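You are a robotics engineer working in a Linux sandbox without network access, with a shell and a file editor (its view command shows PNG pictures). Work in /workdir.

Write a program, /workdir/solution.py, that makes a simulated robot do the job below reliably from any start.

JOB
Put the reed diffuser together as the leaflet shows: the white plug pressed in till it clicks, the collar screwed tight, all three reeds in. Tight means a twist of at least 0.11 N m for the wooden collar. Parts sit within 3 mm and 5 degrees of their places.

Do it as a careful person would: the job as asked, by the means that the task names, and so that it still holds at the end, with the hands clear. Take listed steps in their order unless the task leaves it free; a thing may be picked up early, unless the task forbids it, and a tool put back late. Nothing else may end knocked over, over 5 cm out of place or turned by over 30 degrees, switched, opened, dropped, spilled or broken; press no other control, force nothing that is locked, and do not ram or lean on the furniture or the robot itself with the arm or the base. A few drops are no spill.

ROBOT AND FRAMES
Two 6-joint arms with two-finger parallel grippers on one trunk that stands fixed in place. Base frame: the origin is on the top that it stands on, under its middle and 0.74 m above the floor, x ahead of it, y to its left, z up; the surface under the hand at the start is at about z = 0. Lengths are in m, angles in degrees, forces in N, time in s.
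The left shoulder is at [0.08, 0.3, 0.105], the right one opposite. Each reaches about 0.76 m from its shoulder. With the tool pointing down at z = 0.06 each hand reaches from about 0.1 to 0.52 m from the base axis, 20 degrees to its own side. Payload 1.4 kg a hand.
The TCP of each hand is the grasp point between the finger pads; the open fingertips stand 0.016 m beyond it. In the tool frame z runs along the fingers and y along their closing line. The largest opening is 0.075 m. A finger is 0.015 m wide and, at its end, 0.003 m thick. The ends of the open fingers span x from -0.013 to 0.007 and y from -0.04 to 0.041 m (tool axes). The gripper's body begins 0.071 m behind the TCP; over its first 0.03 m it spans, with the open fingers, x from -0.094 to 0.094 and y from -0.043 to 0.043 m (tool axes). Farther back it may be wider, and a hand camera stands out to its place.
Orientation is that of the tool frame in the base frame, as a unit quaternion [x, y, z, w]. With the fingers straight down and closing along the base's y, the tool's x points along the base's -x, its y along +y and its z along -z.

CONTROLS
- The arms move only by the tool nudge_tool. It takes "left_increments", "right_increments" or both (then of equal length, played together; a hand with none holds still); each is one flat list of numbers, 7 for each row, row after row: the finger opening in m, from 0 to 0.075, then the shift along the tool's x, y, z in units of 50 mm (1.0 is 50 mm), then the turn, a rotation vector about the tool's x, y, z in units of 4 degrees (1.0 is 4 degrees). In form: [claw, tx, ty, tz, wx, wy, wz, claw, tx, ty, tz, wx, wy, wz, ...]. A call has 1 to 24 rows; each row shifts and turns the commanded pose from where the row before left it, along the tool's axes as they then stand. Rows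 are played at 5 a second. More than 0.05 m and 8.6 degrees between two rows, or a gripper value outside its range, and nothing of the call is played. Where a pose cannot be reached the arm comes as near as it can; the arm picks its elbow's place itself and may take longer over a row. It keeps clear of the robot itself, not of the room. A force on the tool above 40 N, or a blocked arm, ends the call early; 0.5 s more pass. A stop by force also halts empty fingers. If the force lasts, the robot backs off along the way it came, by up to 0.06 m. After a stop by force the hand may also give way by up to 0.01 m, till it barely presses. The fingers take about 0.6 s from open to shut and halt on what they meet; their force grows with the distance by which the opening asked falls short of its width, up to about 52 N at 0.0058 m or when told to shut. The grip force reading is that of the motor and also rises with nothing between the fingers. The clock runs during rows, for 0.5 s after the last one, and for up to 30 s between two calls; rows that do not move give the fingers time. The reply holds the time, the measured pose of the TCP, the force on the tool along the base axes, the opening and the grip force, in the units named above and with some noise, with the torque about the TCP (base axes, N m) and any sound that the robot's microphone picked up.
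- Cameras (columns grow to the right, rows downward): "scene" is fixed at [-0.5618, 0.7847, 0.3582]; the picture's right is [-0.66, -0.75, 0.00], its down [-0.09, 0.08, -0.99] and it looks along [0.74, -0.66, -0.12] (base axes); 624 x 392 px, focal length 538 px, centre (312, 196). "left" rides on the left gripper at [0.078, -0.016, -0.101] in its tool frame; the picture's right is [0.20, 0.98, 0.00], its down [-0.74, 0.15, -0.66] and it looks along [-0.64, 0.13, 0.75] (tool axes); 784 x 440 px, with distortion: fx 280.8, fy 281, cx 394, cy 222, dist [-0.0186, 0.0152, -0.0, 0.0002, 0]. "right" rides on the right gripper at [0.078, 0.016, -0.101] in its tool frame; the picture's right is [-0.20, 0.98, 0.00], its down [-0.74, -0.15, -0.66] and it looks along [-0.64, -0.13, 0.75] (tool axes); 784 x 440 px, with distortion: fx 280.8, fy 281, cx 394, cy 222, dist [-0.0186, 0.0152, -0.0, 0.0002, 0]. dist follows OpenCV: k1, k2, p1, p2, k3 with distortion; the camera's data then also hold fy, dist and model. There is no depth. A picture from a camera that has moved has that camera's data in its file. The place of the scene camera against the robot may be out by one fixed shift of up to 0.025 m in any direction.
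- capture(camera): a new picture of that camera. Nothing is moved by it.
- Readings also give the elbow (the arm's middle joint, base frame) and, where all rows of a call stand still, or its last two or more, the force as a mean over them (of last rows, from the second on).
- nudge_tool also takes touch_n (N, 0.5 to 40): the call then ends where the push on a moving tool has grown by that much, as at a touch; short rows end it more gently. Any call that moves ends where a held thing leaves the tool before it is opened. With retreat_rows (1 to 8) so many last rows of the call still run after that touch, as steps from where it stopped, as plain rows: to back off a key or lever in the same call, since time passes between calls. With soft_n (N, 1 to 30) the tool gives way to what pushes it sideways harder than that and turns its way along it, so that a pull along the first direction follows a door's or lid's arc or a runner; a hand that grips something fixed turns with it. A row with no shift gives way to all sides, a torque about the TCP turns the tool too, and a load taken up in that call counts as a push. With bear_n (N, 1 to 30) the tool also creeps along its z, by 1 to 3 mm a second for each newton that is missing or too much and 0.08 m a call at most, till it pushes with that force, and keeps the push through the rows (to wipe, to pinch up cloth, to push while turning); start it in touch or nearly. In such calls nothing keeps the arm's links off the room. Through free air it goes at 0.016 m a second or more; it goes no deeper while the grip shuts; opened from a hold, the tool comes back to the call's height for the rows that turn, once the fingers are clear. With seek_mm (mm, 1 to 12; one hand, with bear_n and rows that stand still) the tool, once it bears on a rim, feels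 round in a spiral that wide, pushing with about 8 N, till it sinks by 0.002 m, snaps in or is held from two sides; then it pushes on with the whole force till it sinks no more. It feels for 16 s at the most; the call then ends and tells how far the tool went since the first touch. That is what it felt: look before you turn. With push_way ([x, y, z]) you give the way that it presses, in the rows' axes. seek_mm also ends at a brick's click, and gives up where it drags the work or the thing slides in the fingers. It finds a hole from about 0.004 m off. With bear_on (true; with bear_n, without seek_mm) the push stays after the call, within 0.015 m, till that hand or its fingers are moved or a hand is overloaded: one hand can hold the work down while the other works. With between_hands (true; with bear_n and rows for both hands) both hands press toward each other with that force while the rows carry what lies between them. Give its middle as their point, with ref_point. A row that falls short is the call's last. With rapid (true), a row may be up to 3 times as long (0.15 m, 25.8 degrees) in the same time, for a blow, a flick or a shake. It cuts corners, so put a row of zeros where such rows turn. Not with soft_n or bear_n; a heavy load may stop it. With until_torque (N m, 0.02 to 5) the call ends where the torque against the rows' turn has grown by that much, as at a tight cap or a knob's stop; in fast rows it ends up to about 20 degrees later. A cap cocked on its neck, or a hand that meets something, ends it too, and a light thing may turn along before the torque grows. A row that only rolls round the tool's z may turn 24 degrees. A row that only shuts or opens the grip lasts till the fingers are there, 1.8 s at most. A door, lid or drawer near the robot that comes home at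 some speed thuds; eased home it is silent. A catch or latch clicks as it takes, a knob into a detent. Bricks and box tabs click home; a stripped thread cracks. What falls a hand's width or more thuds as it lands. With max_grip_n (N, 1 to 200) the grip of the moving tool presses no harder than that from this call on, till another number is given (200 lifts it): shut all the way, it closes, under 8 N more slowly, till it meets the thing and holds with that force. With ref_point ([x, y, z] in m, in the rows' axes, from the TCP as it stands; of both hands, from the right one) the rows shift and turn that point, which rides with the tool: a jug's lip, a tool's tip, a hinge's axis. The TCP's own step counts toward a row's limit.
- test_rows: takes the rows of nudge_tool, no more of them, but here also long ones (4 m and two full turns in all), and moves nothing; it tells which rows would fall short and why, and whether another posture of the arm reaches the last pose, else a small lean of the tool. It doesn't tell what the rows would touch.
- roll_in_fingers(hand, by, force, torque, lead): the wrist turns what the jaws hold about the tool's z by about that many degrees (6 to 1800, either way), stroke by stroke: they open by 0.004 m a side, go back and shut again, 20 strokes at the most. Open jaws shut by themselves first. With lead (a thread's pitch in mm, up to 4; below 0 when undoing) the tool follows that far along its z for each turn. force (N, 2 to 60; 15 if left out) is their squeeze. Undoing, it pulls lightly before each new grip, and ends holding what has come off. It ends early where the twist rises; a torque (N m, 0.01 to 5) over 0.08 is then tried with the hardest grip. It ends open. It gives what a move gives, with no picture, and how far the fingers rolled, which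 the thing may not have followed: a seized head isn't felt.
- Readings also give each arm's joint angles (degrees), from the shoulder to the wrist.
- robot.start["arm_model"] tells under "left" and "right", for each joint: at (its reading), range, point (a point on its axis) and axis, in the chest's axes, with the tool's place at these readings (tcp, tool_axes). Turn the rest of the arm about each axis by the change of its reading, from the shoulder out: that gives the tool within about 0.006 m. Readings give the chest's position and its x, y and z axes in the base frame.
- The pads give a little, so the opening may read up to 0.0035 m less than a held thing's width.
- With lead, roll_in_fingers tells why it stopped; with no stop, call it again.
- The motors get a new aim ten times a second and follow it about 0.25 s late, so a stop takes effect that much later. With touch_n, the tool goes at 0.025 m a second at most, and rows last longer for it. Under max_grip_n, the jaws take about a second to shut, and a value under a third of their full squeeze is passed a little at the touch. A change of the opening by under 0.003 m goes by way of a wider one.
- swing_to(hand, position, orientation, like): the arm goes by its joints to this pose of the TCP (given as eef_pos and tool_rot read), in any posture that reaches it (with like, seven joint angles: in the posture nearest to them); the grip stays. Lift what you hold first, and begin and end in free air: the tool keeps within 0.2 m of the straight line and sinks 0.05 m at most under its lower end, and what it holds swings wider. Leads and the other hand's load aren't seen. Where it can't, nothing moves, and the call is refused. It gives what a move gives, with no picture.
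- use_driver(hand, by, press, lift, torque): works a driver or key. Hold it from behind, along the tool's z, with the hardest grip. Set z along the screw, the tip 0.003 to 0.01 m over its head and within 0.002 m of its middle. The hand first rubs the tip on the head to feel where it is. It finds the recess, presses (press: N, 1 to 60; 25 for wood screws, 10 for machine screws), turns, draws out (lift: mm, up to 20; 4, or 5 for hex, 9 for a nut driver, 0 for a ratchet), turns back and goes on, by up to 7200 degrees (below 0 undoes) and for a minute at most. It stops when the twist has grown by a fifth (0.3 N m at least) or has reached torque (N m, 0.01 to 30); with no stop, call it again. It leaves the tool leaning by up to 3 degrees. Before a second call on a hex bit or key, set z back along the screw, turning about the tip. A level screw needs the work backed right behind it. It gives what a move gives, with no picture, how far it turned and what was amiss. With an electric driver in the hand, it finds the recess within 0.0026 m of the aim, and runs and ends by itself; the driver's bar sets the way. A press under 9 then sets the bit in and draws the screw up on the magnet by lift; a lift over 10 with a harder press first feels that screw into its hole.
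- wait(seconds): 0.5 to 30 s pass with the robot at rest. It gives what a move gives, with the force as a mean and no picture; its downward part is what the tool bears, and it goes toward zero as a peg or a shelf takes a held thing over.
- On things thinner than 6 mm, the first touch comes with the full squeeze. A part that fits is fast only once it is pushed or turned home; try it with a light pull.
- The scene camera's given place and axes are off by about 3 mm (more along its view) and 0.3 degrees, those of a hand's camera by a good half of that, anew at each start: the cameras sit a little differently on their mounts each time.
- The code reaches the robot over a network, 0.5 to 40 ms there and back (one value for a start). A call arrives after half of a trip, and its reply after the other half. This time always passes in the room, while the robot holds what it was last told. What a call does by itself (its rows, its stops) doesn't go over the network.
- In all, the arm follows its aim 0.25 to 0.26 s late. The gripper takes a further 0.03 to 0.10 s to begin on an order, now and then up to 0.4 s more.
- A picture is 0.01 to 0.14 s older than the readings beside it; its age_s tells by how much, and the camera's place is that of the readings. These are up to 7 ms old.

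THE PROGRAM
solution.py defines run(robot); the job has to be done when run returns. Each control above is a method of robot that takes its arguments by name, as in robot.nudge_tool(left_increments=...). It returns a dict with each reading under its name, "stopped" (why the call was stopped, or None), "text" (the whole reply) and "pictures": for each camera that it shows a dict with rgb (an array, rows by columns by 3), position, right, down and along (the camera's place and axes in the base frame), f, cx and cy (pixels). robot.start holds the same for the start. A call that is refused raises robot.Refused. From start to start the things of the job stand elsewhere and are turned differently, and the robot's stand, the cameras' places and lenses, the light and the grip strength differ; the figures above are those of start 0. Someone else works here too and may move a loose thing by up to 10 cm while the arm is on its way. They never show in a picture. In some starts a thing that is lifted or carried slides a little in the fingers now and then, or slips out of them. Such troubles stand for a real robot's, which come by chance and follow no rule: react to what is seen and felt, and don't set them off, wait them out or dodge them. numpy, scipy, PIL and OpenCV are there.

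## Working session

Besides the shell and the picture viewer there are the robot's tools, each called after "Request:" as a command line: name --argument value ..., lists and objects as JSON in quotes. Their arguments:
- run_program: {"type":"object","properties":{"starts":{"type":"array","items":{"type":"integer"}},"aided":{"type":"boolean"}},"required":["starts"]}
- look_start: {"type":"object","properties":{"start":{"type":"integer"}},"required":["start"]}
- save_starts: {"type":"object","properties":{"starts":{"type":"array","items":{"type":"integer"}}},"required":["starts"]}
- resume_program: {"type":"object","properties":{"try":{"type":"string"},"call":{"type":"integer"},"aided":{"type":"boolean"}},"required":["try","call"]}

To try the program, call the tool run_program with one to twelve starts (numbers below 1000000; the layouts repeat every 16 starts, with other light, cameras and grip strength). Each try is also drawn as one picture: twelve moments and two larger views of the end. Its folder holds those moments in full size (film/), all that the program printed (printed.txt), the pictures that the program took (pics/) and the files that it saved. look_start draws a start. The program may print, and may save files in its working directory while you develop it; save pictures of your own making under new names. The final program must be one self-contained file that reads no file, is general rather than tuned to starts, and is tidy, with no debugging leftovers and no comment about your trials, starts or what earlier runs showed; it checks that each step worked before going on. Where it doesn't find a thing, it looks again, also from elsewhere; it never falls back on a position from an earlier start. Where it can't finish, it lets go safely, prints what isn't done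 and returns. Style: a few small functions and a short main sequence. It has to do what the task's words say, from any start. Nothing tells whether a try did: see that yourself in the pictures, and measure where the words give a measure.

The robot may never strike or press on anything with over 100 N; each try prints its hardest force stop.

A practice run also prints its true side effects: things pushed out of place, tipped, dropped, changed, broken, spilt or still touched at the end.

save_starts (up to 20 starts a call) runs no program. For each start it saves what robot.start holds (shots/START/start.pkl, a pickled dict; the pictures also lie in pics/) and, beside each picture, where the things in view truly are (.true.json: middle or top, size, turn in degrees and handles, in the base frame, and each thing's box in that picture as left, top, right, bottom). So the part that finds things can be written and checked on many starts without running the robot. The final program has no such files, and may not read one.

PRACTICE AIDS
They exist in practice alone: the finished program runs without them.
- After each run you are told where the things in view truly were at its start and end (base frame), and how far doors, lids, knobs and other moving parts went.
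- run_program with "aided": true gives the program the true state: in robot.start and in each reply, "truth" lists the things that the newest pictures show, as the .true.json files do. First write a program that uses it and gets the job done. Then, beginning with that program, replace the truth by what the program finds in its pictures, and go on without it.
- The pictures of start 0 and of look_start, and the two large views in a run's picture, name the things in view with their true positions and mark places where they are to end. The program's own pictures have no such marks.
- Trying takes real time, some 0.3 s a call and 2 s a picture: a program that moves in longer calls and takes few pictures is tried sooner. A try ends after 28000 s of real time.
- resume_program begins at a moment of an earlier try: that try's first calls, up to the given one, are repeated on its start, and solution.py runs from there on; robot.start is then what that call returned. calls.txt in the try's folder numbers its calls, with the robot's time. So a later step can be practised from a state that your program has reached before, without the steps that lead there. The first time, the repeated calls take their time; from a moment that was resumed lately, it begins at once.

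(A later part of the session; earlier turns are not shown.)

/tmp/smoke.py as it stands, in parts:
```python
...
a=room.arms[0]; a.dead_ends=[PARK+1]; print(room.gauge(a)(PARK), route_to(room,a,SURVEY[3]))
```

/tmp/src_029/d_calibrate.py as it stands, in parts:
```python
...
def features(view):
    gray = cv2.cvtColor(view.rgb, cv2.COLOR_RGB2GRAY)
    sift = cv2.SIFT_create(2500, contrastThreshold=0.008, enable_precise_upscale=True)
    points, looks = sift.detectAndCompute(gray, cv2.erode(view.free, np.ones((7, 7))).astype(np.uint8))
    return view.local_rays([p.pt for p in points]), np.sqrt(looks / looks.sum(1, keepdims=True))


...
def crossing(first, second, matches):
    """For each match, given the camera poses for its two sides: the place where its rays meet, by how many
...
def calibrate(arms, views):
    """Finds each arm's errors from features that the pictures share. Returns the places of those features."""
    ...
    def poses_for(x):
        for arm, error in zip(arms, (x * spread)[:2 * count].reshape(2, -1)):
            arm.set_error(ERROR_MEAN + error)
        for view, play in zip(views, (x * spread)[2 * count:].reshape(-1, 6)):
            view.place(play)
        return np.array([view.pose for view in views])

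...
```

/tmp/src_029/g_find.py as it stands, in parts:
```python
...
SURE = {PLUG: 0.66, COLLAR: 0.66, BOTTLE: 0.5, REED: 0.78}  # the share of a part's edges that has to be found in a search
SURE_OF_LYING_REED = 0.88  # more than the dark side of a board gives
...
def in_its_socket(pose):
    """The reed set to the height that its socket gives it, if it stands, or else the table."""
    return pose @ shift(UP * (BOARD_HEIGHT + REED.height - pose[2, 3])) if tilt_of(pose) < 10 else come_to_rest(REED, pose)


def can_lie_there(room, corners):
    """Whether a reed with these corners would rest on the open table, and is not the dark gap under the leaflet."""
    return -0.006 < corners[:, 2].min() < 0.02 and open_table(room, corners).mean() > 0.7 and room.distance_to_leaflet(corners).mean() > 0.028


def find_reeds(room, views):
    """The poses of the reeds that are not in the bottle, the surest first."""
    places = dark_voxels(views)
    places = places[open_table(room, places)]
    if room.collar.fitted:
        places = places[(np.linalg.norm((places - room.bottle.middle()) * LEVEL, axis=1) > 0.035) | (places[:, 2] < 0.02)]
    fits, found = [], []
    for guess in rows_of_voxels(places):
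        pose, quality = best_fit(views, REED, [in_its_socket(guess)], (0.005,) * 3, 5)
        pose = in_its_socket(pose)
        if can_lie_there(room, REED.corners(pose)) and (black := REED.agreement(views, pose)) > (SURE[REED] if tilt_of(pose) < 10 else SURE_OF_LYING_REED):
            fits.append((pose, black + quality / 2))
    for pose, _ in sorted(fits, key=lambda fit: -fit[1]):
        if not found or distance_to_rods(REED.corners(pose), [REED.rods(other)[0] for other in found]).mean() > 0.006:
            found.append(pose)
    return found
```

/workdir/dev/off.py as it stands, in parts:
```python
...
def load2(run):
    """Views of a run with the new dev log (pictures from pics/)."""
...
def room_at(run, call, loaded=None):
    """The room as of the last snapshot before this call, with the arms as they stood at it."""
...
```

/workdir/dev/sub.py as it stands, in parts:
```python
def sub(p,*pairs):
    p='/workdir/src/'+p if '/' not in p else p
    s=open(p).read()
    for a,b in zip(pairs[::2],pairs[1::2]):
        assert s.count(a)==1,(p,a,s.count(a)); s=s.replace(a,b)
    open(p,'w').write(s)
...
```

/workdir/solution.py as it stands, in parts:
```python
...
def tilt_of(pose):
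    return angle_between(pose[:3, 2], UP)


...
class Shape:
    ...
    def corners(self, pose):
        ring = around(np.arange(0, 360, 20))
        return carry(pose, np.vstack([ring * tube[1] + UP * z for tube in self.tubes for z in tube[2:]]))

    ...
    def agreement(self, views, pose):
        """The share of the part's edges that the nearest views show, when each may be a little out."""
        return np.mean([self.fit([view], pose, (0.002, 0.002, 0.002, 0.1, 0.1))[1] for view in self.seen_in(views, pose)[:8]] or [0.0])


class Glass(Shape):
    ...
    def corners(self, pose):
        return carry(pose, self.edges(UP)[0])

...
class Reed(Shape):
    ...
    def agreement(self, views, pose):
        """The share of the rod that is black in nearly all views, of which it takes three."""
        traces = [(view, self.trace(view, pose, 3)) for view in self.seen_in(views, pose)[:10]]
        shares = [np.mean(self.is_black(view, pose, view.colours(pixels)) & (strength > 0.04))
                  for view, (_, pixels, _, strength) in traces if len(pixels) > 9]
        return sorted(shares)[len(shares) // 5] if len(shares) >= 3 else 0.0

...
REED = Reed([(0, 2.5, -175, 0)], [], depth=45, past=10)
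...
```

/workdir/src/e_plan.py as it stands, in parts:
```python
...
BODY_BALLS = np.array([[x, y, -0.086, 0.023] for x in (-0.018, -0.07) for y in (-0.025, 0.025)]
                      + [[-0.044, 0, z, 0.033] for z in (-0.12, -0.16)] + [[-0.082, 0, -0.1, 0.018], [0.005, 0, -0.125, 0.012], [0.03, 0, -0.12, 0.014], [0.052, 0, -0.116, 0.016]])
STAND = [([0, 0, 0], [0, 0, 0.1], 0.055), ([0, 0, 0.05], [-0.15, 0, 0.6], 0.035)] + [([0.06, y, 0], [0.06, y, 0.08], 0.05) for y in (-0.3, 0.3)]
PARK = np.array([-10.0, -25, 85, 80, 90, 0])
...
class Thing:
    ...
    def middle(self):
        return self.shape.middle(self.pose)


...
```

```bash
cd /workdir && ./build.sh && wc solution.py && python - <<'E'
import ast,re,collections
src=open('/workdir/solution.py').read(); tree=ast.parse(src)
names=collections.Counter(re.findall(r'[A-Za-z_]\w*',src))
defs=[n.name for n in ast.walk(tree) if isinstance(n,(ast.FunctionDef,ast.ClassDef))]+[t.id for n in tree.body if isinstance(n,ast.Assign) for x in n.targets for t in ast.walk(x) if isinstance(t,ast.Name)]
print('unused',[d for d in defs if names[d]<2])
print('long',[(i+1,len(l)) for i,l in enumerate(src.splitlines()) if len(l)>150])
print('big',sorted(((n.end_lineno-n.lineno+1,n.name) for n in ast.walk(tree) if isinstance(n,ast.FunctionDef)),reverse=True)[:8])
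E
grep -n "open(\|pickle\|truth\|print(\|start [0-9]\|trial\|debug\|TODO" solution.py; cat src/d_calibrate.py; sed -n 60,114p src/g_find.py; sed -n '60,$p' src/a_geometry.py
```

```text
 1869 11548 92342 solution.py
unused ['run']
long [(485, 180), (1075, 155)]
big [(33, 'calibrate'), (31, 'find_route'), (27, 'viewpoints'), (25, 'trace'), (23, 'fit'), (21, 'rows_of_voxels'), (20, 'take_stance'), (20, 'gauge')]
1843:            print(f"Setback: {setback}.")
1856:        print(f"The hands cannot be cleared, as {trouble}.")
1866:        print("The diffuser is put together.")
1869:        print(f"Not done, as {trouble}: {', '.join(step.__name__.replace('_', ' ') for step in steps)}.")

# ---------------------------------------------------------------- self-calibration

JOINT_PLAY = 0.07


def features(view):
    gray = cv2.cvtColor(view.rgb, cv2.COLOR_RGB2GRAY)
    sift = cv2.SIFT_create(2500, contrastThreshold=0.008, enable_precise_upscale=True)
    points, looks = sift.detectAndCompute(gray, cv2.erode(view.free, np.ones((7, 7))).astype(np.uint8))
    return view.local_rays([p.pt for p in points]), np.sqrt(looks / looks.sum(1, keepdims=True))


def match_views(views):
    """For each feature that two pictures share: their numbers and its rays in both cameras."""
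    found, matches = [features(view) for view in views], []
    for a, b in itertools.combinations(range(len(views)), 2):
        likeness = found[a][1] @ found[b][1].T
        own, best = np.arange(len(likeness)), likeness.argmax(1)
        first = likeness[own, best]
        mutual = likeness.max(0)[best] == first
        likeness[own, best] = 0
        sure = mutual & (1 - first < 0.6 * (1 - likeness.max(1)))
        matches.append((np.full(sure.sum(), a), np.full(sure.sum(), b), found[a][0][sure], found[b][0][best[sure]]))
    return [np.concatenate(column) for column in zip(*matches)]


def crossing(first, second, matches):
    """For each match, given the camera poses for its two sides: the place where its rays meet, by how many
    radians they miss each other, and by how many they miss meeting on the table."""
    a, b, ray_a, ray_b = matches
    ray_a, ray_b = np.einsum("nij,nj->ni", first[a, :3, :3], ray_a), np.einsum("nij,nj->ni", second[b, :3, :3], ray_b)
    eye_a, eye_b = first[a, :3, 3], second[b, :3, 3]
    base, normal = eye_b - eye_a, np.cross(ray_a, ray_b)
    spread = np.linalg.norm(normal, axis=1) + 1e-9
    depth_a, depth_b = ((np.cross(base, ray) * normal).sum(1) / spread ** 2 for ray in (ray_b, ray_a))
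    places = (eye_a + ray_a * depth_a[:, None] + eye_b + ray_b * depth_b[:, None]) / 2
    scale = np.hypot(depth_a, depth_b) + 1e-9
    apart = np.where(np.minimum(depth_a, depth_b) > 0.08, (base * normal).sum(1) / spread / scale, 1.0)
    on_table = (places[:, 0] > -0.1) & (places[:, 0] < 0.45) & (abs(places[:, 1]) < 0.5) & (abs(places[:, 2]) < 0.025) & (abs(apart) < 0.005)
    return places, apart, np.where(on_table, places[:, 2] * spread / scale, 1.0)


def calibrate(arms, views):
    """Finds each arm's errors from features that the pictures share. Returns the places of those features."""
    matches, count = match_views(views), len(ERROR_MEAN)
    spread = np.r_[ERROR_SPREAD, ERROR_SPREAD, np.full(6 * len(views), JOINT_PLAY)]
    nudges = [shift(step[:3], np.degrees(step[3:])) for step in np.eye(6) * 1e-6]

    def poses_for(x):
        for arm, error in zip(arms, (x * spread)[:2 * count].reshape(2, -1)):
            arm.set_error(ERROR_MEAN + error)
        for view, play in zip(views, (x * spread)[2 * count:].reshape(-1, 6)):
            view.place(play)
        return np.array([view.pose for view in views])

    def misses(first, second):
        return np.concatenate(crossing(first, second, matches)[1:])

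    x = np.zeros(len(spread))
    still = np.linalg.inv(poses_for(x))
    moves = np.array([still @ poses_for(step) for step in np.eye(len(x)) * 1e-3]).reshape(-1, 4, 4)
    slopes = np.c_[moves[:, :3, 3], Rotation.from_matrix(moves[:, :3, :3]).as_rotvec()].reshape(len(x), -1).T / 1e-3
    columns = np.tile(np.c_[matches[0][:, None] * 6 + np.arange(6), matches[1][:, None] * 6 + np.arange(6)], (2, 1))
    for pixels in (30, 20, 12, 8, 5, 3, 2, 2, 1.5, 1.5, 1, 1, 0.7, 0.7, 0.7, 0.7, 0.7):
        poses, tolerance = poses_for(x), pixels / views[0].focal[0]
        miss = misses(poses, poses)
        change = np.array([misses(poses @ n, poses) for n in nudges] + [misses(poses, poses @ n) for n in nudges]).T - miss[:, None]
        weight = (abs(change).max(1) < 1e-3) / (1 + (miss / tolerance) ** 2) / tolerance
        jacobian = np.zeros((len(miss), 6 * len(views)))
        np.put_along_axis(jacobian, columns, change * weight[:, None] / 1e-6, axis=1)
        normal, gradient = slopes.T @ (jacobian.T @ jacobian) @ slopes, slopes.T @ (jacobian.T @ (miss * weight))
        x -= np.linalg.solve(normal + np.eye(len(x)), gradient + x)
    poses = poses_for(x)
    places, apart, _ = crossing(poses, poses, matches)
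    return places[abs(apart) < tolerance]

    return weights / weights.sum()


LOOKS = {PLUG: (small_and_white, 2 * ring(0.015) - ring(0.025)),
         COLLAR: (small_and_brown, 2 * ring(0.021) - ring(0.03)),
         BOTTLE: (thin_and_dark, ring(0.0147, 0.0117) - ring(0.019, 0.008))}


def spots(views, shape, z, allowed, count):
    """The places at this height that look most like the part."""
    likeness, kernel = LOOKS[shape]
    response = cv2.filter2D(overlay(views, z, likeness), -1, kernel) * allowed
    best = response.max()
    for _ in range(count):
        spot = GRID[np.unravel_index(response.argmax(), response.shape)]
        if response.max() > 0.5 * best > 0:
            yield spot + UP * z
        response[np.linalg.norm(GRID - spot, axis=2) < 0.03] = 0


def resting_poses(shape, spot):
    """The ways in which a part may lie there: upright, askew, upside down or on its side."""
    headings = {0: [0], 16: range(0, 360, 60), 180: [0], shape.lying: range(0, 360, 30)}
    return [shift(spot) @ turn("z", heading) @ turn("y", tilt) @ shift(UP * shape.height / 2) for tilt in headings for heading in headings[tilt]]


def come_to_rest(shape, pose):
    """The pose set exactly onto the table or a board, if it is nearly there."""
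    lowest = shape.corners(pose)[:, 2].min()
    sinking = lowest - BOARD_HEIGHT * (lowest > BOARD_HEIGHT / 2)
    return shift(-UP * sinking) @ pose if abs(sinking) < 0.005 else pose


def best_fit(views, shape, guesses, reach, lean):
    """The best fit from any of these first guesses, whose places may be out by this reach and axes by this lean."""
    views = shape.seen_in(views, guesses[0])[:8]
    rough = sorted((shape.slide(views[:5], guess, reach) for guess in guesses), key=lambda fit: -fit[1])
    fits = [shape.fit(views, pose, (*np.minimum(reach, 0.003) + 1e-5, *np.broadcast_to(lean, 2))) for pose, _ in rough[:3]]
    return max(fits, key=lambda fit: fit[1])


def find_leaflet(views):
    """The leaflet's pose, from the front edge of its foot."""
    paper, steps, best = overlay(views, 0.006, like_paper), np.arange(-125, 126) * CELL, (-np.inf, None)
    for yaw in range(-30, 31, 2):
        ahead, aside = (steps[:, None] * axis[0] + steps * axis[1] for axis in around(np.array([yaw, yaw + 90])))
        inside = (ahead > 0) & (ahead < 0.02) & (abs(aside) < 0.21)
        outside = (abs(ahead) < 0.02) & (abs(aside) < 0.24) & ~inside
        response = cv2.filter2D(paper, -1, (inside * 1.0 - outside) / inside.sum(), borderType=cv2.BORDER_CONSTANT)
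        if response.max() > best[0]:
            foot = GRID[np.unravel_index(response.argmax(), response.shape)]
            best = response.max(), shift(foot) @ turn("z", yaw) @ shift([0.0945, 0, 0])
    return best[1]



def around(degrees):
    """Level unit vectors with these headings."""
    angle = np.radians(degrees)
    return np.stack([np.cos(angle), np.sin(angle), 0 * angle], -1)


def stood_along(point, axis):
    """The pose at a point whose z runs along the axis."""
    return shift(point) @ turn("z", np.degrees(np.arctan2(axis[1], axis[0]))) @ turn("y", angle_between(axis, UP))


def tilt_of(pose):
    return angle_between(pose[:3, 2], UP)


def spun(pose, point, degrees):
    """The pose turned about the vertical through a point."""
    return shift(point) @ turn("z", degrees) @ shift(-point) @ pose


def line_between(start, end, step, step_degrees=7.0):
    """Poses along a straight line, without its start."""
    way, twist = end[:3, 3] - start[:3, 3], rotation_of(np.linalg.inv(start) @ end)
    count = int(max(np.linalg.norm(way) / step, np.linalg.norm(twist) / step_degrees)) + 1
    return [shift(way * k / count) @ start @ shift(0, twist * k / count) for k in range(1, count + 1)]


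def tool_pose(point, heading, lean):
    """The tool at a point, its fingers leaning from straight down toward the heading."""
    return shift(point) @ turn("z", heading) @ turn("y", 180 - lean)
```

```bash
cd /workdir && python - <<'E'
exec(open('dev/sub.py').read())
sub('d_calibrate.py','''    """Finds each arm's errors from features that the pictures share. Returns the places of those features."""''','''    """Finds each arm's errors from features that the pictures share, and puts the views where they truly were."""''',
'''    poses = poses_for(x)
    places, apart, _ = crossing(poses, poses, matches)
    return places[abs(apart) < tolerance]
''','''    poses_for(x)
''',
'''    """For each match, given the camera poses for its two sides: the place where its rays meet, by how many
    radians they miss each other, and by how many they miss meeting on the table."""''','''    """For each match, given the camera poses for its two sides: by how many radians its rays miss each other,
    and by how many they miss meeting on the table."""''',
'''    return places, apart, np.where(''','''    return apart, np.where(''',
'''crossing(first, second, matches)[1:])''','''crossing(first, second, matches))''')
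sub('e_plan.py','''                      + [[-0.044, 0, z, 0.033] for z in (-0.12, -0.16)] + [[-0.082, 0, -0.1, 0.018], [0.005, 0, -0.125, 0.012], [0.03, 0, -0.12, 0.014], [0.052, 0, -0.116, 0.016]])''',
'''                      + [[-0.044, 0, z, 0.033] for z in (-0.12, -0.16)]
                      + [[-0.082, 0, -0.1, 0.018], [0.005, 0, -0.125, 0.012], [0.03, 0, -0.12, 0.014], [0.052, 0, -0.116, 0.016]])''')
sub('g_find.py','''        pose = in_its_socket(pose)
        if can_lie_there(room, REED.corners(pose)) and (black := REED.agreement(views, pose)) > (SURE[REED] if tilt_of(pose) < 10 else SURE_OF_LYING_REED):
''','''        pose = in_its_socket(pose)
        sure = SURE[REED] if tilt_of(pose) < 10 else SURE_OF_LYING_REED
        if can_lie_there(room, REED.corners(pose)) and (black := REED.agreement(views, pose)) > sure:
''')
E
./build.sh && cat > /tmp/q4.py <<'E'
exec(open('/workdir/dev/off.py').read())
arms,V,d=load2('029_start86'); views=[a.first_view for a in arms]+[V[c] for c in d['caps'][:18]]
calibrate(arms,views); print([abs(a.error-e).max().round(4) for a,e in zip(arms,d['errors'])])
room,_,_=room_at('029_start86',61); print([REED.middle(p) for p in find_reeds(room,views)])
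E
OMP_NUM_THREADS=1 python /tmp/q4.py; OMP_NUM_THREADS=1 python /tmp/smoke.py; python -c "import ast;ast.parse(open('/workdir/solution.py').read())"; tail -22 solution.py; cp -r src /tmp/src_030; md5sum solution.py
```

```text
[np.float64(0.0076), np.float64(0.0096)]
[array([ 0.2996, -0.1004,  0.0965]), array([ 0.3457, -0.1407,  0.0965]), array([ 0.2537, -0.0602,  0.0965])]
026_start24_541 3 3
026_start27_649 3 3
0
2
0.003 [array([ 55.,  -6.,  74.,  80.,  97., -93.])]
    """Lays down what the hands still hold and takes them away."""
    try:
        back_off(room)
        for arm in room.arms:
            if arm.held:
                set_down(room, arm)
        park(room)
    except (Stuck, Setback) as trouble:
        print(f"The hands cannot be cleared, as {trouble}.")


def run(robot):
    room, steps = Room(robot), [find_all_parts, set_plug_in, press_plug_home, set_collar_on, screw_collar_tight, put_reeds_in]
    try:
        get_bearings(room)
        while steps:
            insist(room, steps[0])
            steps.pop(0)
        print("The diffuser is put together.")
    except (Stuck, Setback) as trouble:
        give_up(room)
        print(f"Not done, as {trouble}: {', '.join(step.__name__.replace('_', ' ') for step in steps)}.")
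2399a2d32cd35308b82babafb0010ecf  solution.py
```

Request:
run_program --starts '[100,101,102,103,104,105,106,107,108,109,110,111]'

```text
start 100: the program ran to its end; ended at 876 s after 496 calls; force stops 0; side effects: none; picture: runs/030_start100/film.png
truly, at the start (base frame, m): diffuser bottle middle [0.324, 0.061, 0.05], turned -100.0 degrees; diffuser reed middle [0.18, -0.07, 0.097], turned -92.0 degrees; diffuser reed middle [0.213, -0.121, 0.097], turned -92.0 degrees; diffuser reed middle [0.246, -0.172, 0.097], turned -92.0 degrees; neck plug middle [0.245, 0.353, 0.01], turned -160.0 degrees; wooden collar middle [0.186, 0.246, 0.024], turned 45.0 degrees; collar board middle [0.212, 0.241, 0.005], turned -81.0 degrees; diffuser leaflet middle [0.509, 0.041, 0.133], turned -92.0 degrees; reed board middle [0.211, -0.12, 0.02], turned -92.0 degrees
truly, at the end (base frame, m): diffuser bottle middle [0.323, 0.07, 0.05], turned -122.0 degrees; diffuser reed middle [0.322, 0.075, 0.095], turned -66.0 degrees; diffuser reed middle [0.32, 0.067, 0.095], turned -81.0 degrees; diffuser reed middle [0.328, 0.066, 0.095], turned -58.0 degrees; neck plug middle [0.323, 0.07, 0.098], turned 50.0 degrees; wooden collar middle [0.323, 0.07, 0.099], turned 8.0 degrees; collar board middle [0.212, 0.241, 0.005], turned -81.0 degrees; reed board middle [0.212, -0.12, 0.02], turned -92.0 degrees; diffuser leaflet middle [0.509, 0.041, 0.133], turned -92.0 degrees
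The diffuser is put together.

start 101: the program ran to its end; ended at 920 s after 542 calls; force stops 0; side effects: none; picture: runs/030_start101/film.png
truly, at the start (base frame, m): diffuser bottle middle [0.359, -0.012, 0.05], turned 10.0 degrees; diffuser reed middle [0.269, -0.106, 0.097], turned -82.0 degrees; diffuser reed middle [0.311, -0.15, 0.097], turned -82.0 degrees; diffuser reed middle [0.353, -0.195, 0.097], turned -82.0 degrees; neck plug middle [0.423, 0.066, 0.01], turned -9.0 degrees; wooden collar middle [0.297, 0.189, 0.024], turned 98.0 degrees; collar board middle [0.305, 0.198, 0.005], turned -67.0 degrees; reed board middle [0.309, -0.15, 0.02], turned -82.0 degrees; diffuser leaflet middle [0.595, -0.017, 0.133], turned -88.0 degrees
truly, at the end (base frame, m): diffuser bottle middle [0.37, -0.015, 0.05], turned -42.0 degrees; diffuser reed middle [0.37, -0.008, 0.095], turned -72.0 degrees; diffuser reed middle [0.368, -0.02, 0.095], turned -72.0 degrees; diffuser reed middle [0.376, -0.012, 0.095], turned -57.0 degrees; neck plug middle [0.37, -0.015, 0.098], turned -60.0 degrees; wooden collar middle [0.37, -0.015, 0.099], turned -6.0 degrees; collar board middle [0.305, 0.198, 0.005], turned -67.0 degrees; reed board middle [0.308, -0.149, 0.02], turned -81.0 degrees
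The diffuser is put together.

start 102: the program ran to its end; ended at 903 s after 519 calls; force stops 0; side effects: none; picture: runs/030_start102/film.png
truly, at the start (base frame, m): diffuser bottle middle [0.389, 0.092, 0.05], turned 82.0 degrees; diffuser reed middle [0.253, -0.061, 0.097], turned -76.0 degrees; diffuser reed middle [0.3, -0.101, 0.097], turned -76.0 degrees; diffuser reed middle [0.346, -0.141, 0.097], turned -76.0 degrees; neck plug middle [0.404, 0.17, 0.01], turned -158.0 degrees; wooden collar middle [0.378, 0.275, 0.02], turned 32.0 degrees; collar board middle [0.287, 0.255, 0.005], turned -100.0 degrees; diffuser leaflet middle [0.579, 0.128, 0.133], turned -80.0 degrees; reed board middle [0.297, -0.1, 0.02], turned -76.0 degrees
truly, at the end (base frame, m): diffuser bottle middle [0.382, 0.1, 0.05], turned 34.0 degrees; diffuser reed middle [0.379, 0.104, 0.095], turned -46.0 degrees; diffuser reed middle [0.38, 0.095, 0.095], turned -68.0 degrees; diffuser reed middle [0.389, 0.101, 0.095], turned -34.0 degrees; neck plug middle [0.382, 0.1, 0.098], turned -177.0 degrees; wooden collar middle [0.382, 0.1, 0.099], turned -17.0 degrees; collar board middle [0.287, 0.256, 0.005], turned -100.0 degrees; reed board middle [0.298, -0.1, 0.02], turned -75.0 degrees; diffuser leaflet middle [0.579, 0.128, 0.133], turned -80.0 degrees
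The diffuser is put together.

start 103: the program ran to its end; ended at 951 s after 550 calls; force stops 0; side effects: none; picture: runs/030_start103/film.png
truly, at the start (base frame, m): diffuser bottle middle [0.316, -0.093, 0.05], turned 109.0 degrees; diffuser reed middle [0.23, -0.216, 0.097], turned -91.0 degrees; diffuser reed middle [0.267, -0.271, 0.097], turned -90.0 degrees; diffuser reed middle [0.303, -0.322, 0.097], turned -90.0 degrees; neck plug middle [0.154, -0.204, 0.01], turned 74.0 degrees; wooden collar middle [0.22, 0.052, 0.024], turned 157.0 degrees; reed board middle [0.265, -0.27, 0.02], turned -90.0 degrees; collar board middle [0.274, 0.094, 0.005], turned -78.0 degrees; diffuser leaflet middle [0.525, -0.029, 0.133], turned -96.0 degrees
truly, at the end (base frame, m): diffuser bottle middle [0.318, -0.09, 0.05], turned 84.0 degrees; diffuser reed middle [0.317, -0.084, 0.095], turned -73.0 degrees; diffuser reed middle [0.311, -0.09, 0.095], turned -49.0 degrees; diffuser reed middle [0.322, -0.094, 0.095], turned -41.0 degrees; neck plug middle [0.318, -0.09, 0.098], turned 24.0 degrees; wooden collar middle [0.318, -0.09, 0.099], turned 78.0 degrees; reed board middle [0.266, -0.27, 0.02], turned -90.0 degrees; collar board middle [0.274, 0.094, 0.005], turned -78.0 degrees
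The diffuser is put together.

start 104: the program ran to its end; ended at 964 s after 536 calls; force stops 0; side effects: none; picture: runs/030_start104/film.png
truly, at the start (base frame, m): diffuser bottle middle [0.088, -0.058, 0.05], turned 168.0 degrees; diffuser reed middle [0.182, -0.171, 0.097], turned -90.0 degrees; diffuser reed middle [0.217, -0.221, 0.097], turned -90.0 degrees; diffuser reed middle [0.252, -0.271, 0.097], turned -90.0 degrees; neck plug middle [0.038, 0.109, 0.01], turned 60.0 degrees; wooden collar middle [0.339, 0.025, 0.015], turned 64.0 degrees; reed board middle [0.215, -0.22, 0.02], turned -90.0 degrees; diffuser leaflet middle [0.504, -0.076, 0.133], turned -87.0 degrees; collar board middle [0.217, 0.148, 0.005], turned -91.0 degrees
truly, at the end (base frame, m): diffuser bottle middle [0.085, -0.065, 0.05], turned 102.0 degrees; diffuser reed middle [0.079, -0.066, 0.095], turned -115.0 degrees; diffuser reed middle [0.086, -0.071, 0.095], turned -105.0 degrees; diffuser reed middle [0.089, -0.062, 0.095], turned 3.0 degrees; neck plug middle [0.085, -0.065, 0.098], turned -18.0 degrees; wooden collar middle [0.085, -0.065, 0.099], turned 22.0 degrees; reed board middle [0.214, -0.219, 0.02], turned -90.0 degrees; collar board middle [0.217, 0.148, 0.005], turned -91.0 degrees; diffuser leaflet middle [0.504, -0.076, 0.133], turned -87.0 degrees
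The diffuser is put together.

start 105: the program ran to its end; ended at 866 s after 503 calls; force stops 0; side effects: none; picture: runs/030_start105/film.png
truly, at the start (base frame, m): diffuser bottle middle [0.199, 0.036, 0.05], turned 112.0 degrees; diffuser reed middle [0.285, -0.108, 0.097], turned -91.0 degrees; diffuser reed middle [0.318, -0.159, 0.097], turned -91.0 degrees; diffuser reed middle [0.352, -0.21, 0.097], turned -91.0 degrees; neck plug middle [0.319, 0.079, 0.01], turned 81.0 degrees; wooden collar middle [0.403, 0.006, 0.015], turned 14.0 degrees; collar board middle [0.297, 0.192, 0.005], turned -89.0 degrees; reed board middle [0.317, -0.158, 0.02], turned -91.0 degrees; diffuser leaflet middle [0.581, 0.024, 0.133], turned -90.0 degrees
truly, at the end (base frame, m): diffuser bottle middle [0.2, 0.039, 0.05], turned 87.0 degrees; diffuser reed middle [0.194, 0.039, 0.095], turned -100.0 degrees; diffuser reed middle [0.203, 0.034, 0.095], turned -91.0 degrees; diffuser reed middle [0.202, 0.044, 0.095], turned -41.0 degrees; neck plug middle [0.2, 0.039, 0.098], turned -11.0 degrees; wooden collar middle [0.2, 0.039, 0.099], turned -63.0 degrees; collar board middle [0.297, 0.192, 0.005], turned -89.0 degrees; reed board middle [0.317, -0.157, 0.02], turned -91.0 degrees
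The diffuser is put together.

start 106: the program ran to its end; ended at 992 s after 569 calls; force stops 0; side effects: none; picture: runs/030_start106/film.png
truly, at the start (base frame, m): diffuser bottle middle [0.264, -0.05, 0.05], turned -82.0 degrees; diffuser reed middle [0.232, -0.171, 0.097], turned -90.0 degrees; diffuser reed middle [0.302, -0.271, 0.097], turned -90.0 degrees; neck plug middle [0.258, 0.124, 0.019], turned 5.0 degrees; wooden collar middle [0.231, 0.196, 0.02], turned 41.0 degrees; reed board middle [0.265, -0.22, 0.02], turned -90.0 degrees; collar board middle [0.243, 0.106, 0.005], turned -81.0 degrees; diffuser leaflet middle [0.539, -0.035, 0.133], turned -95.0 degrees
truly, at the end (base frame, m): diffuser bottle middle [0.269, -0.049, 0.05], turned -127.0 degrees; diffuser reed middle [0.265, -0.045, 0.095], turned -94.0 degrees; diffuser reed middle [0.269, -0.053, 0.095], turned -78.0 degrees; diffuser reed middle [0.274, -0.047, 0.095], turned -38.0 degrees; neck plug middle [0.269, -0.049, 0.098], turned -32.0 degrees; wooden collar middle [0.269, -0.049, 0.099], turned -109.0 degrees; reed board middle [0.267, -0.219, 0.02], turned -90.0 degrees; collar board middle [0.243, 0.106, 0.005], turned -81.0 degrees
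Setback: the collar is not seen where it was.
The diffuser is put together.

start 107: the program ran to its end; ended at 892 s after 517 calls; force stops 0; side effects: none; picture: runs/030_start107/film.png
truly, at the start (base frame, m): diffuser bottle middle [0.294, 0.037, 0.05], turned 49.0 degrees; diffuser reed middle [0.169, -0.121, 0.097], turned -80.0 degrees; diffuser reed middle [0.212, -0.165, 0.097], turned -80.0 degrees; diffuser reed middle [0.255, -0.208, 0.097], turned -80.0 degrees; neck plug middle [0.235, 0.307, 0.01], turned 128.0 degrees; wooden collar middle [0.103, 0.116, 0.015], turned -158.0 degrees; collar board middle [0.215, 0.17, 0.005], turned -90.0 degrees; reed board middle [0.21, -0.164, 0.02], turned -80.0 degrees; diffuser leaflet middle [0.501, 0.017, 0.133], turned -90.0 degrees
truly, at the end (base frame, m): diffuser bottle middle [0.294, 0.039, 0.05], turned 30.0 degrees; diffuser reed middle [0.295, 0.044, 0.095], turned -63.0 degrees; diffuser reed middle [0.288, 0.038, 0.095], turned -82.0 degrees; diffuser reed middle [0.297, 0.036, 0.095], turned -66.0 degrees; neck plug middle [0.294, 0.039, 0.098], turned 13.0 degrees; wooden collar middle [0.294, 0.039, 0.099], turned 131.0 degrees; collar board middle [0.215, 0.17, 0.005], turned -90.0 degrees; reed board middle [0.21, -0.164, 0.02], turned -80.0 degrees
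The diffuser is put together.

start 108: the program ran to its end; ended at 988 s after 527 calls; force stops 0; side effects: none; picture: runs/030_start108/film.png
truly, at the start (base frame, m): diffuser bottle middle [0.131, 0.152, 0.05], turned 165.0 degrees; diffuser reed middle [0.235, -0.064, 0.097], turned -91.0 degrees; diffuser reed middle [0.269, -0.114, 0.097], turned -91.0 degrees; diffuser reed middle [0.303, -0.165, 0.097], turned -91.0 degrees; neck plug middle [0.14, 0.003, 0.01], turned -38.0 degrees; wooden collar middle [0.389, 0.116, 0.015], turned 90.0 degrees; collar board middle [0.281, 0.249, 0.005], turned -70.0 degrees; reed board middle [0.267, -0.113, 0.02], turned -91.0 degrees; diffuser leaflet middle [0.561, 0.084, 0.133], turned -90.0 degrees
truly, at the end (base frame, m): diffuser bottle middle [0.127, 0.16, 0.05], turned 118.0 degrees; diffuser reed middle [0.123, 0.165, 0.095], turned -46.0 degrees; diffuser reed middle [0.125, 0.154, 0.095], turned -10.0 degrees; diffuser reed middle [0.134, 0.161, 0.095], turned -19.0 degrees; neck plug middle [0.127, 0.16, 0.098], turned -77.0 degrees; wooden collar middle [0.127, 0.16, 0.099], turned 32.0 degrees; collar board middle [0.281, 0.249, 0.005], turned -70.0 degrees; reed board middle [0.267, -0.113, 0.02], turned -91.0 degrees; diffuser leaflet middle [0.561, 0.084, 0.133], turned -90.0 degrees
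The diffuser is put together.

start 109: the program ran to its end; ended at 1094 s after 600 calls; force stops 0; side effects: none; picture: runs/030_start109/film.png
truly, at the start (base frame, m): diffuser bottle middle [0.186, -0.191, 0.05], turned 147.0 degrees; diffuser reed middle [0.283, -0.219, 0.097], turned -89.0 degrees; diffuser reed middle [0.315, -0.27, 0.097], turned -90.0 degrees; diffuser reed middle [0.348, -0.319, 0.097], turned -119.0 degrees; wooden collar middle [0.19, -0.104, 0.015], turned -118.0 degrees; reed board middle [0.316, -0.271, 0.02], turned -90.0 degrees; collar board middle [0.312, 0.043, 0.005], turned -86.0 degrees; diffuser leaflet middle [0.587, -0.041, 0.133], turned -93.0 degrees
truly, at the end (base frame, m): diffuser bottle middle [0.196, -0.188, 0.05], turned 93.0 degrees; diffuser reed middle [0.2, -0.183, 0.095], turned -110.0 degrees; diffuser reed middle [0.19, -0.19, 0.095], turned -112.0 degrees; diffuser reed middle [0.2, -0.191, 0.095], turned -54.0 degrees; neck plug middle [0.196, -0.188, 0.098], turned 23.0 degrees; wooden collar middle [0.196, -0.188, 0.099], turned -164.0 degrees; reed board middle [0.318, -0.27, 0.02], turned -90.0 degrees; collar board middle [0.312, 0.043, 0.005], turned -86.0 degrees
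Setback: the collar is not seen where it was.
The diffuser is put together.

start 110: the program ran to its end; ended at 887 s after 506 calls; force stops 0; side effects: none; picture: runs/030_start110/film.png
truly, at the start (base frame, m): diffuser bottle middle [0.129, 0.047, 0.05], turned 103.0 degrees; diffuser reed middle [0.232, -0.121, 0.097], turned -90.0 degrees; diffuser reed middle [0.267, -0.171, 0.097], turned -90.0 degrees; diffuser reed middle [0.303, -0.218, 0.097], turned -90.0 degrees; neck plug middle [0.154, -0.113, 0.01], turned -16.0 degrees; wooden collar middle [0.342, 0.24, 0.019], turned 170.0 degrees; reed board middle [0.265, -0.17, 0.02], turned -90.0 degrees; collar board middle [0.256, 0.156, 0.005], turned -90.0 degrees; diffuser leaflet middle [0.526, 0.013, 0.133], turned -87.0 degrees
truly, at the end (base frame, m): diffuser bottle middle [0.13, 0.05, 0.05], turned 69.0 degrees; diffuser reed middle [0.126, 0.054, 0.095], turned -99.0 degrees; diffuser reed middle [0.131, 0.044, 0.095], turned -94.0 degrees; diffuser reed middle [0.134, 0.056, 0.095], turned -94.0 degrees; neck plug middle [0.13, 0.05, 0.098], turned -155.0 degrees; wooden collar middle [0.13, 0.05, 0.099], turned 40.0 degrees; reed board middle [0.265, -0.17, 0.02], turned -90.0 degrees; collar board middle [0.256, 0.156, 0.005], turned -90.0 degrees
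The diffuser is put together.

start 111: the program ran to its end; ended at 946 s after 525 calls; force stops 0; side effects: none; picture: runs/030_start111/film.png
truly, at the start (base frame, m): diffuser bottle middle [0.24, -0.319, 0.05], turned 65.0 degrees; diffuser reed middle [0.232, -0.109, 0.097], turned -90.0 degrees; diffuser reed middle [0.267, -0.159, 0.097], turned -90.0 degrees; diffuser reed middle [0.302, -0.209, 0.097], turned -90.0 degrees; neck plug middle [0.366, 0.045, 0.01], turned -162.0 degrees; wooden collar middle [0.242, 0.214, 0.024], turned 170.0 degrees; collar board middle [0.251, 0.193, 0.005], turned -108.0 degrees; reed board middle [0.265, -0.158, 0.02], turned -90.0 degrees; diffuser leaflet middle [0.525, 0.014, 0.133], turned -86.0 degrees; box leaflet middle [0.799, -0.27, 0.013], turned -90.0 degrees
truly, at the end (base frame, m): diffuser bottle middle [0.24, -0.315, 0.05], turned 34.0 degrees; diffuser reed middle [0.243, -0.31, 0.095], turned -106.0 degrees; diffuser reed middle [0.246, -0.319, 0.095], turned -147.0 degrees; diffuser reed middle [0.235, -0.315, 0.095], turned -139.0 degrees; neck plug middle [0.24, -0.315, 0.098], turned 114.0 degrees; wooden collar middle [0.24, -0.315, 0.099], turned 28.0 degrees; collar board middle [0.251, 0.193, 0.005], turned -108.0 degrees; reed board middle [0.265, -0.157, 0.02], turned -90.0 degrees
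The diffuser is put together.
```

```bash
cd /workdir; ls runs/030_start100 runs/030_start100/film; sed -n '1,4p;280,290p' runs/030_start100/calls.txt | cut -c1-200; python - <<'E'
import cv2,numpy as np
t=[]
for s in range(100,112):
    im=cv2.imread(f'/workdir/runs/030_start{s}/film.png'); c=cv2.resize(im[600:1000,0:640],(480,300)); cv2.putText(c,str(s),(5,22),0,.8,(255,255,255),2); t.append(c)
cv2.imwrite('/tmp/a.png',np.vstack([np.hstack(t[i:i+3]) for i in range(0,12,3)]))
E
```

```text
runs/030_start100:
calls.txt
film
film.png
pics
printed.txt
solution.py

runs/030_start100/film:
00_0s.png
01_33s.png
02_59s.png
03_123s.png
04_157s.png
05_222s.png
06_276s.png
07_384s.png
08_475s.png
09_658s.png
10_771s.png
11_876s.png
1 2.1 s nudge_tool
2 3.5 s nudge_tool
3 5.4 s nudge_tool
4 6.7 s nudge_tool
280 468.2 s nudge_tool
281 469.9 s nudge_tool
282 471.7 s nudge_tool
283 472.4 s nudge_tool
284 474.6 s nudge_tool
285 476.1 s nudge_tool
286 479.3 s nudge_tool
287 486.0 s nudge_tool
288 487.1 s wait
289 487.1 s capture
290 488.7 s nudge_tool
```

View /tmp/a.png

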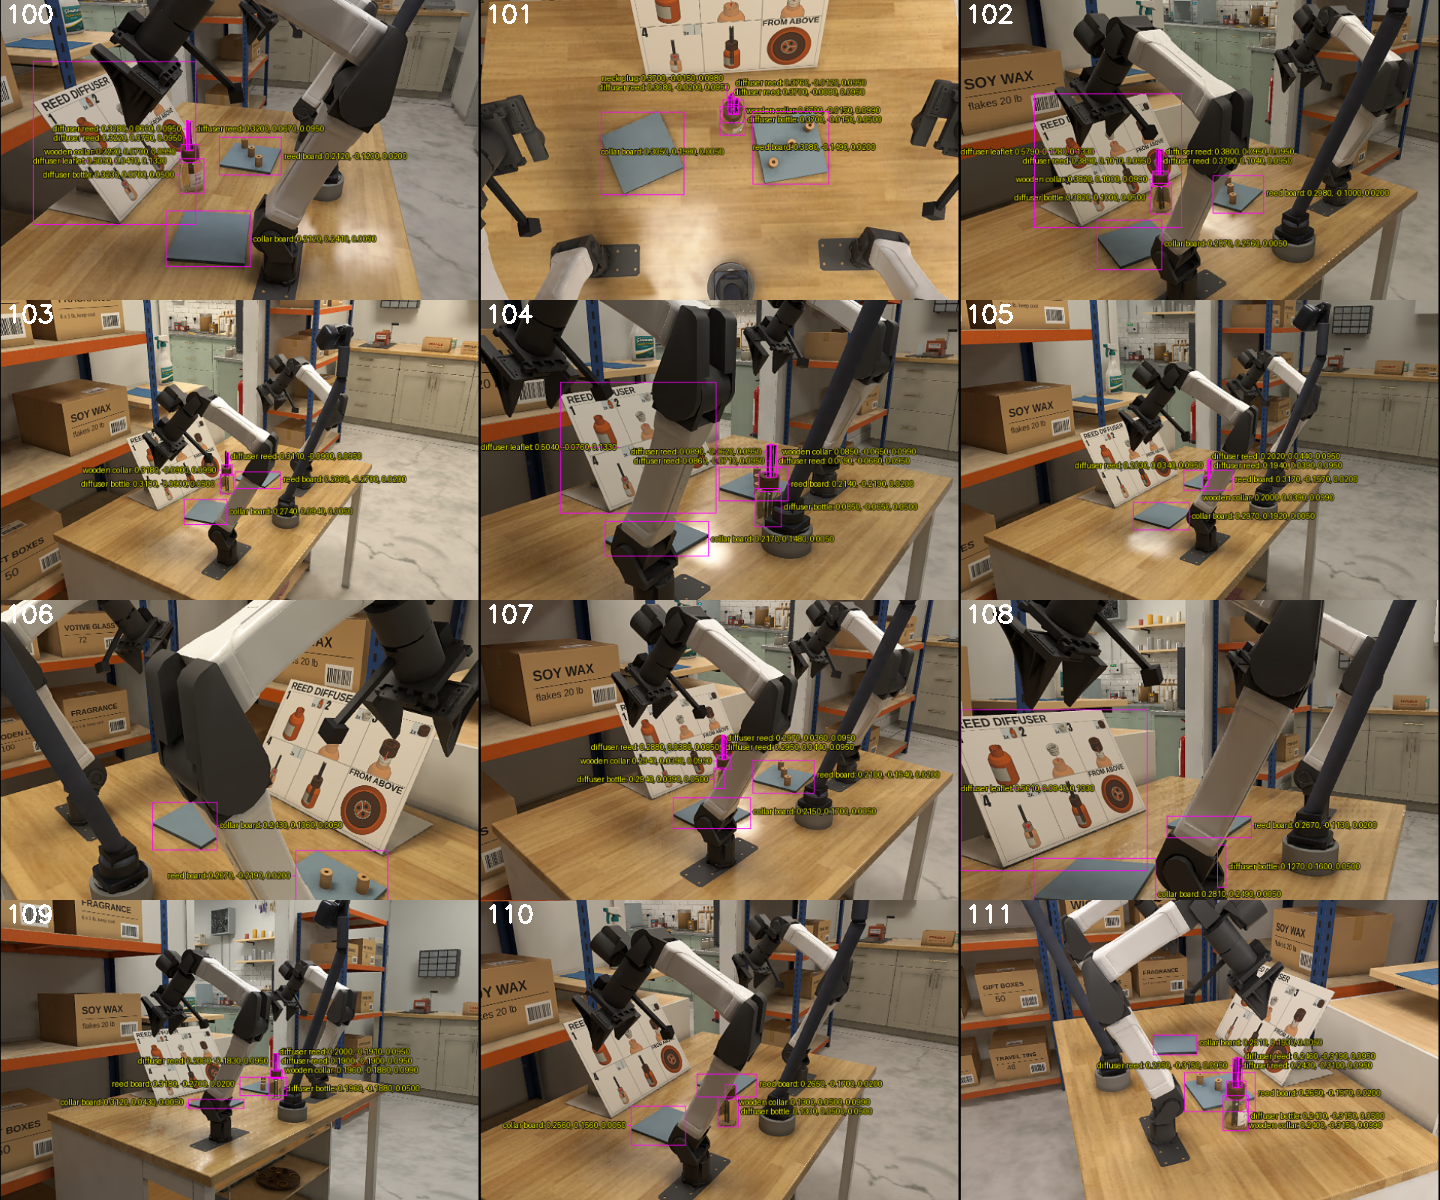

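```bash
cd /workdir && md5sum solution.py && wc -l solution.py && python3 -c "import ast;ast.parse(open('solution.py').read());print('parses')" && grep -nE "open\(|pickle|truth|imwrite|\.save\(" solution.py; ls -d */ | head -30
```

```text
2399a2d32cd35308b82babafb0010ecf  solution.py
1869 solution.py
parses
dev/
pics/
runs/
shots/
src/
start0/
```

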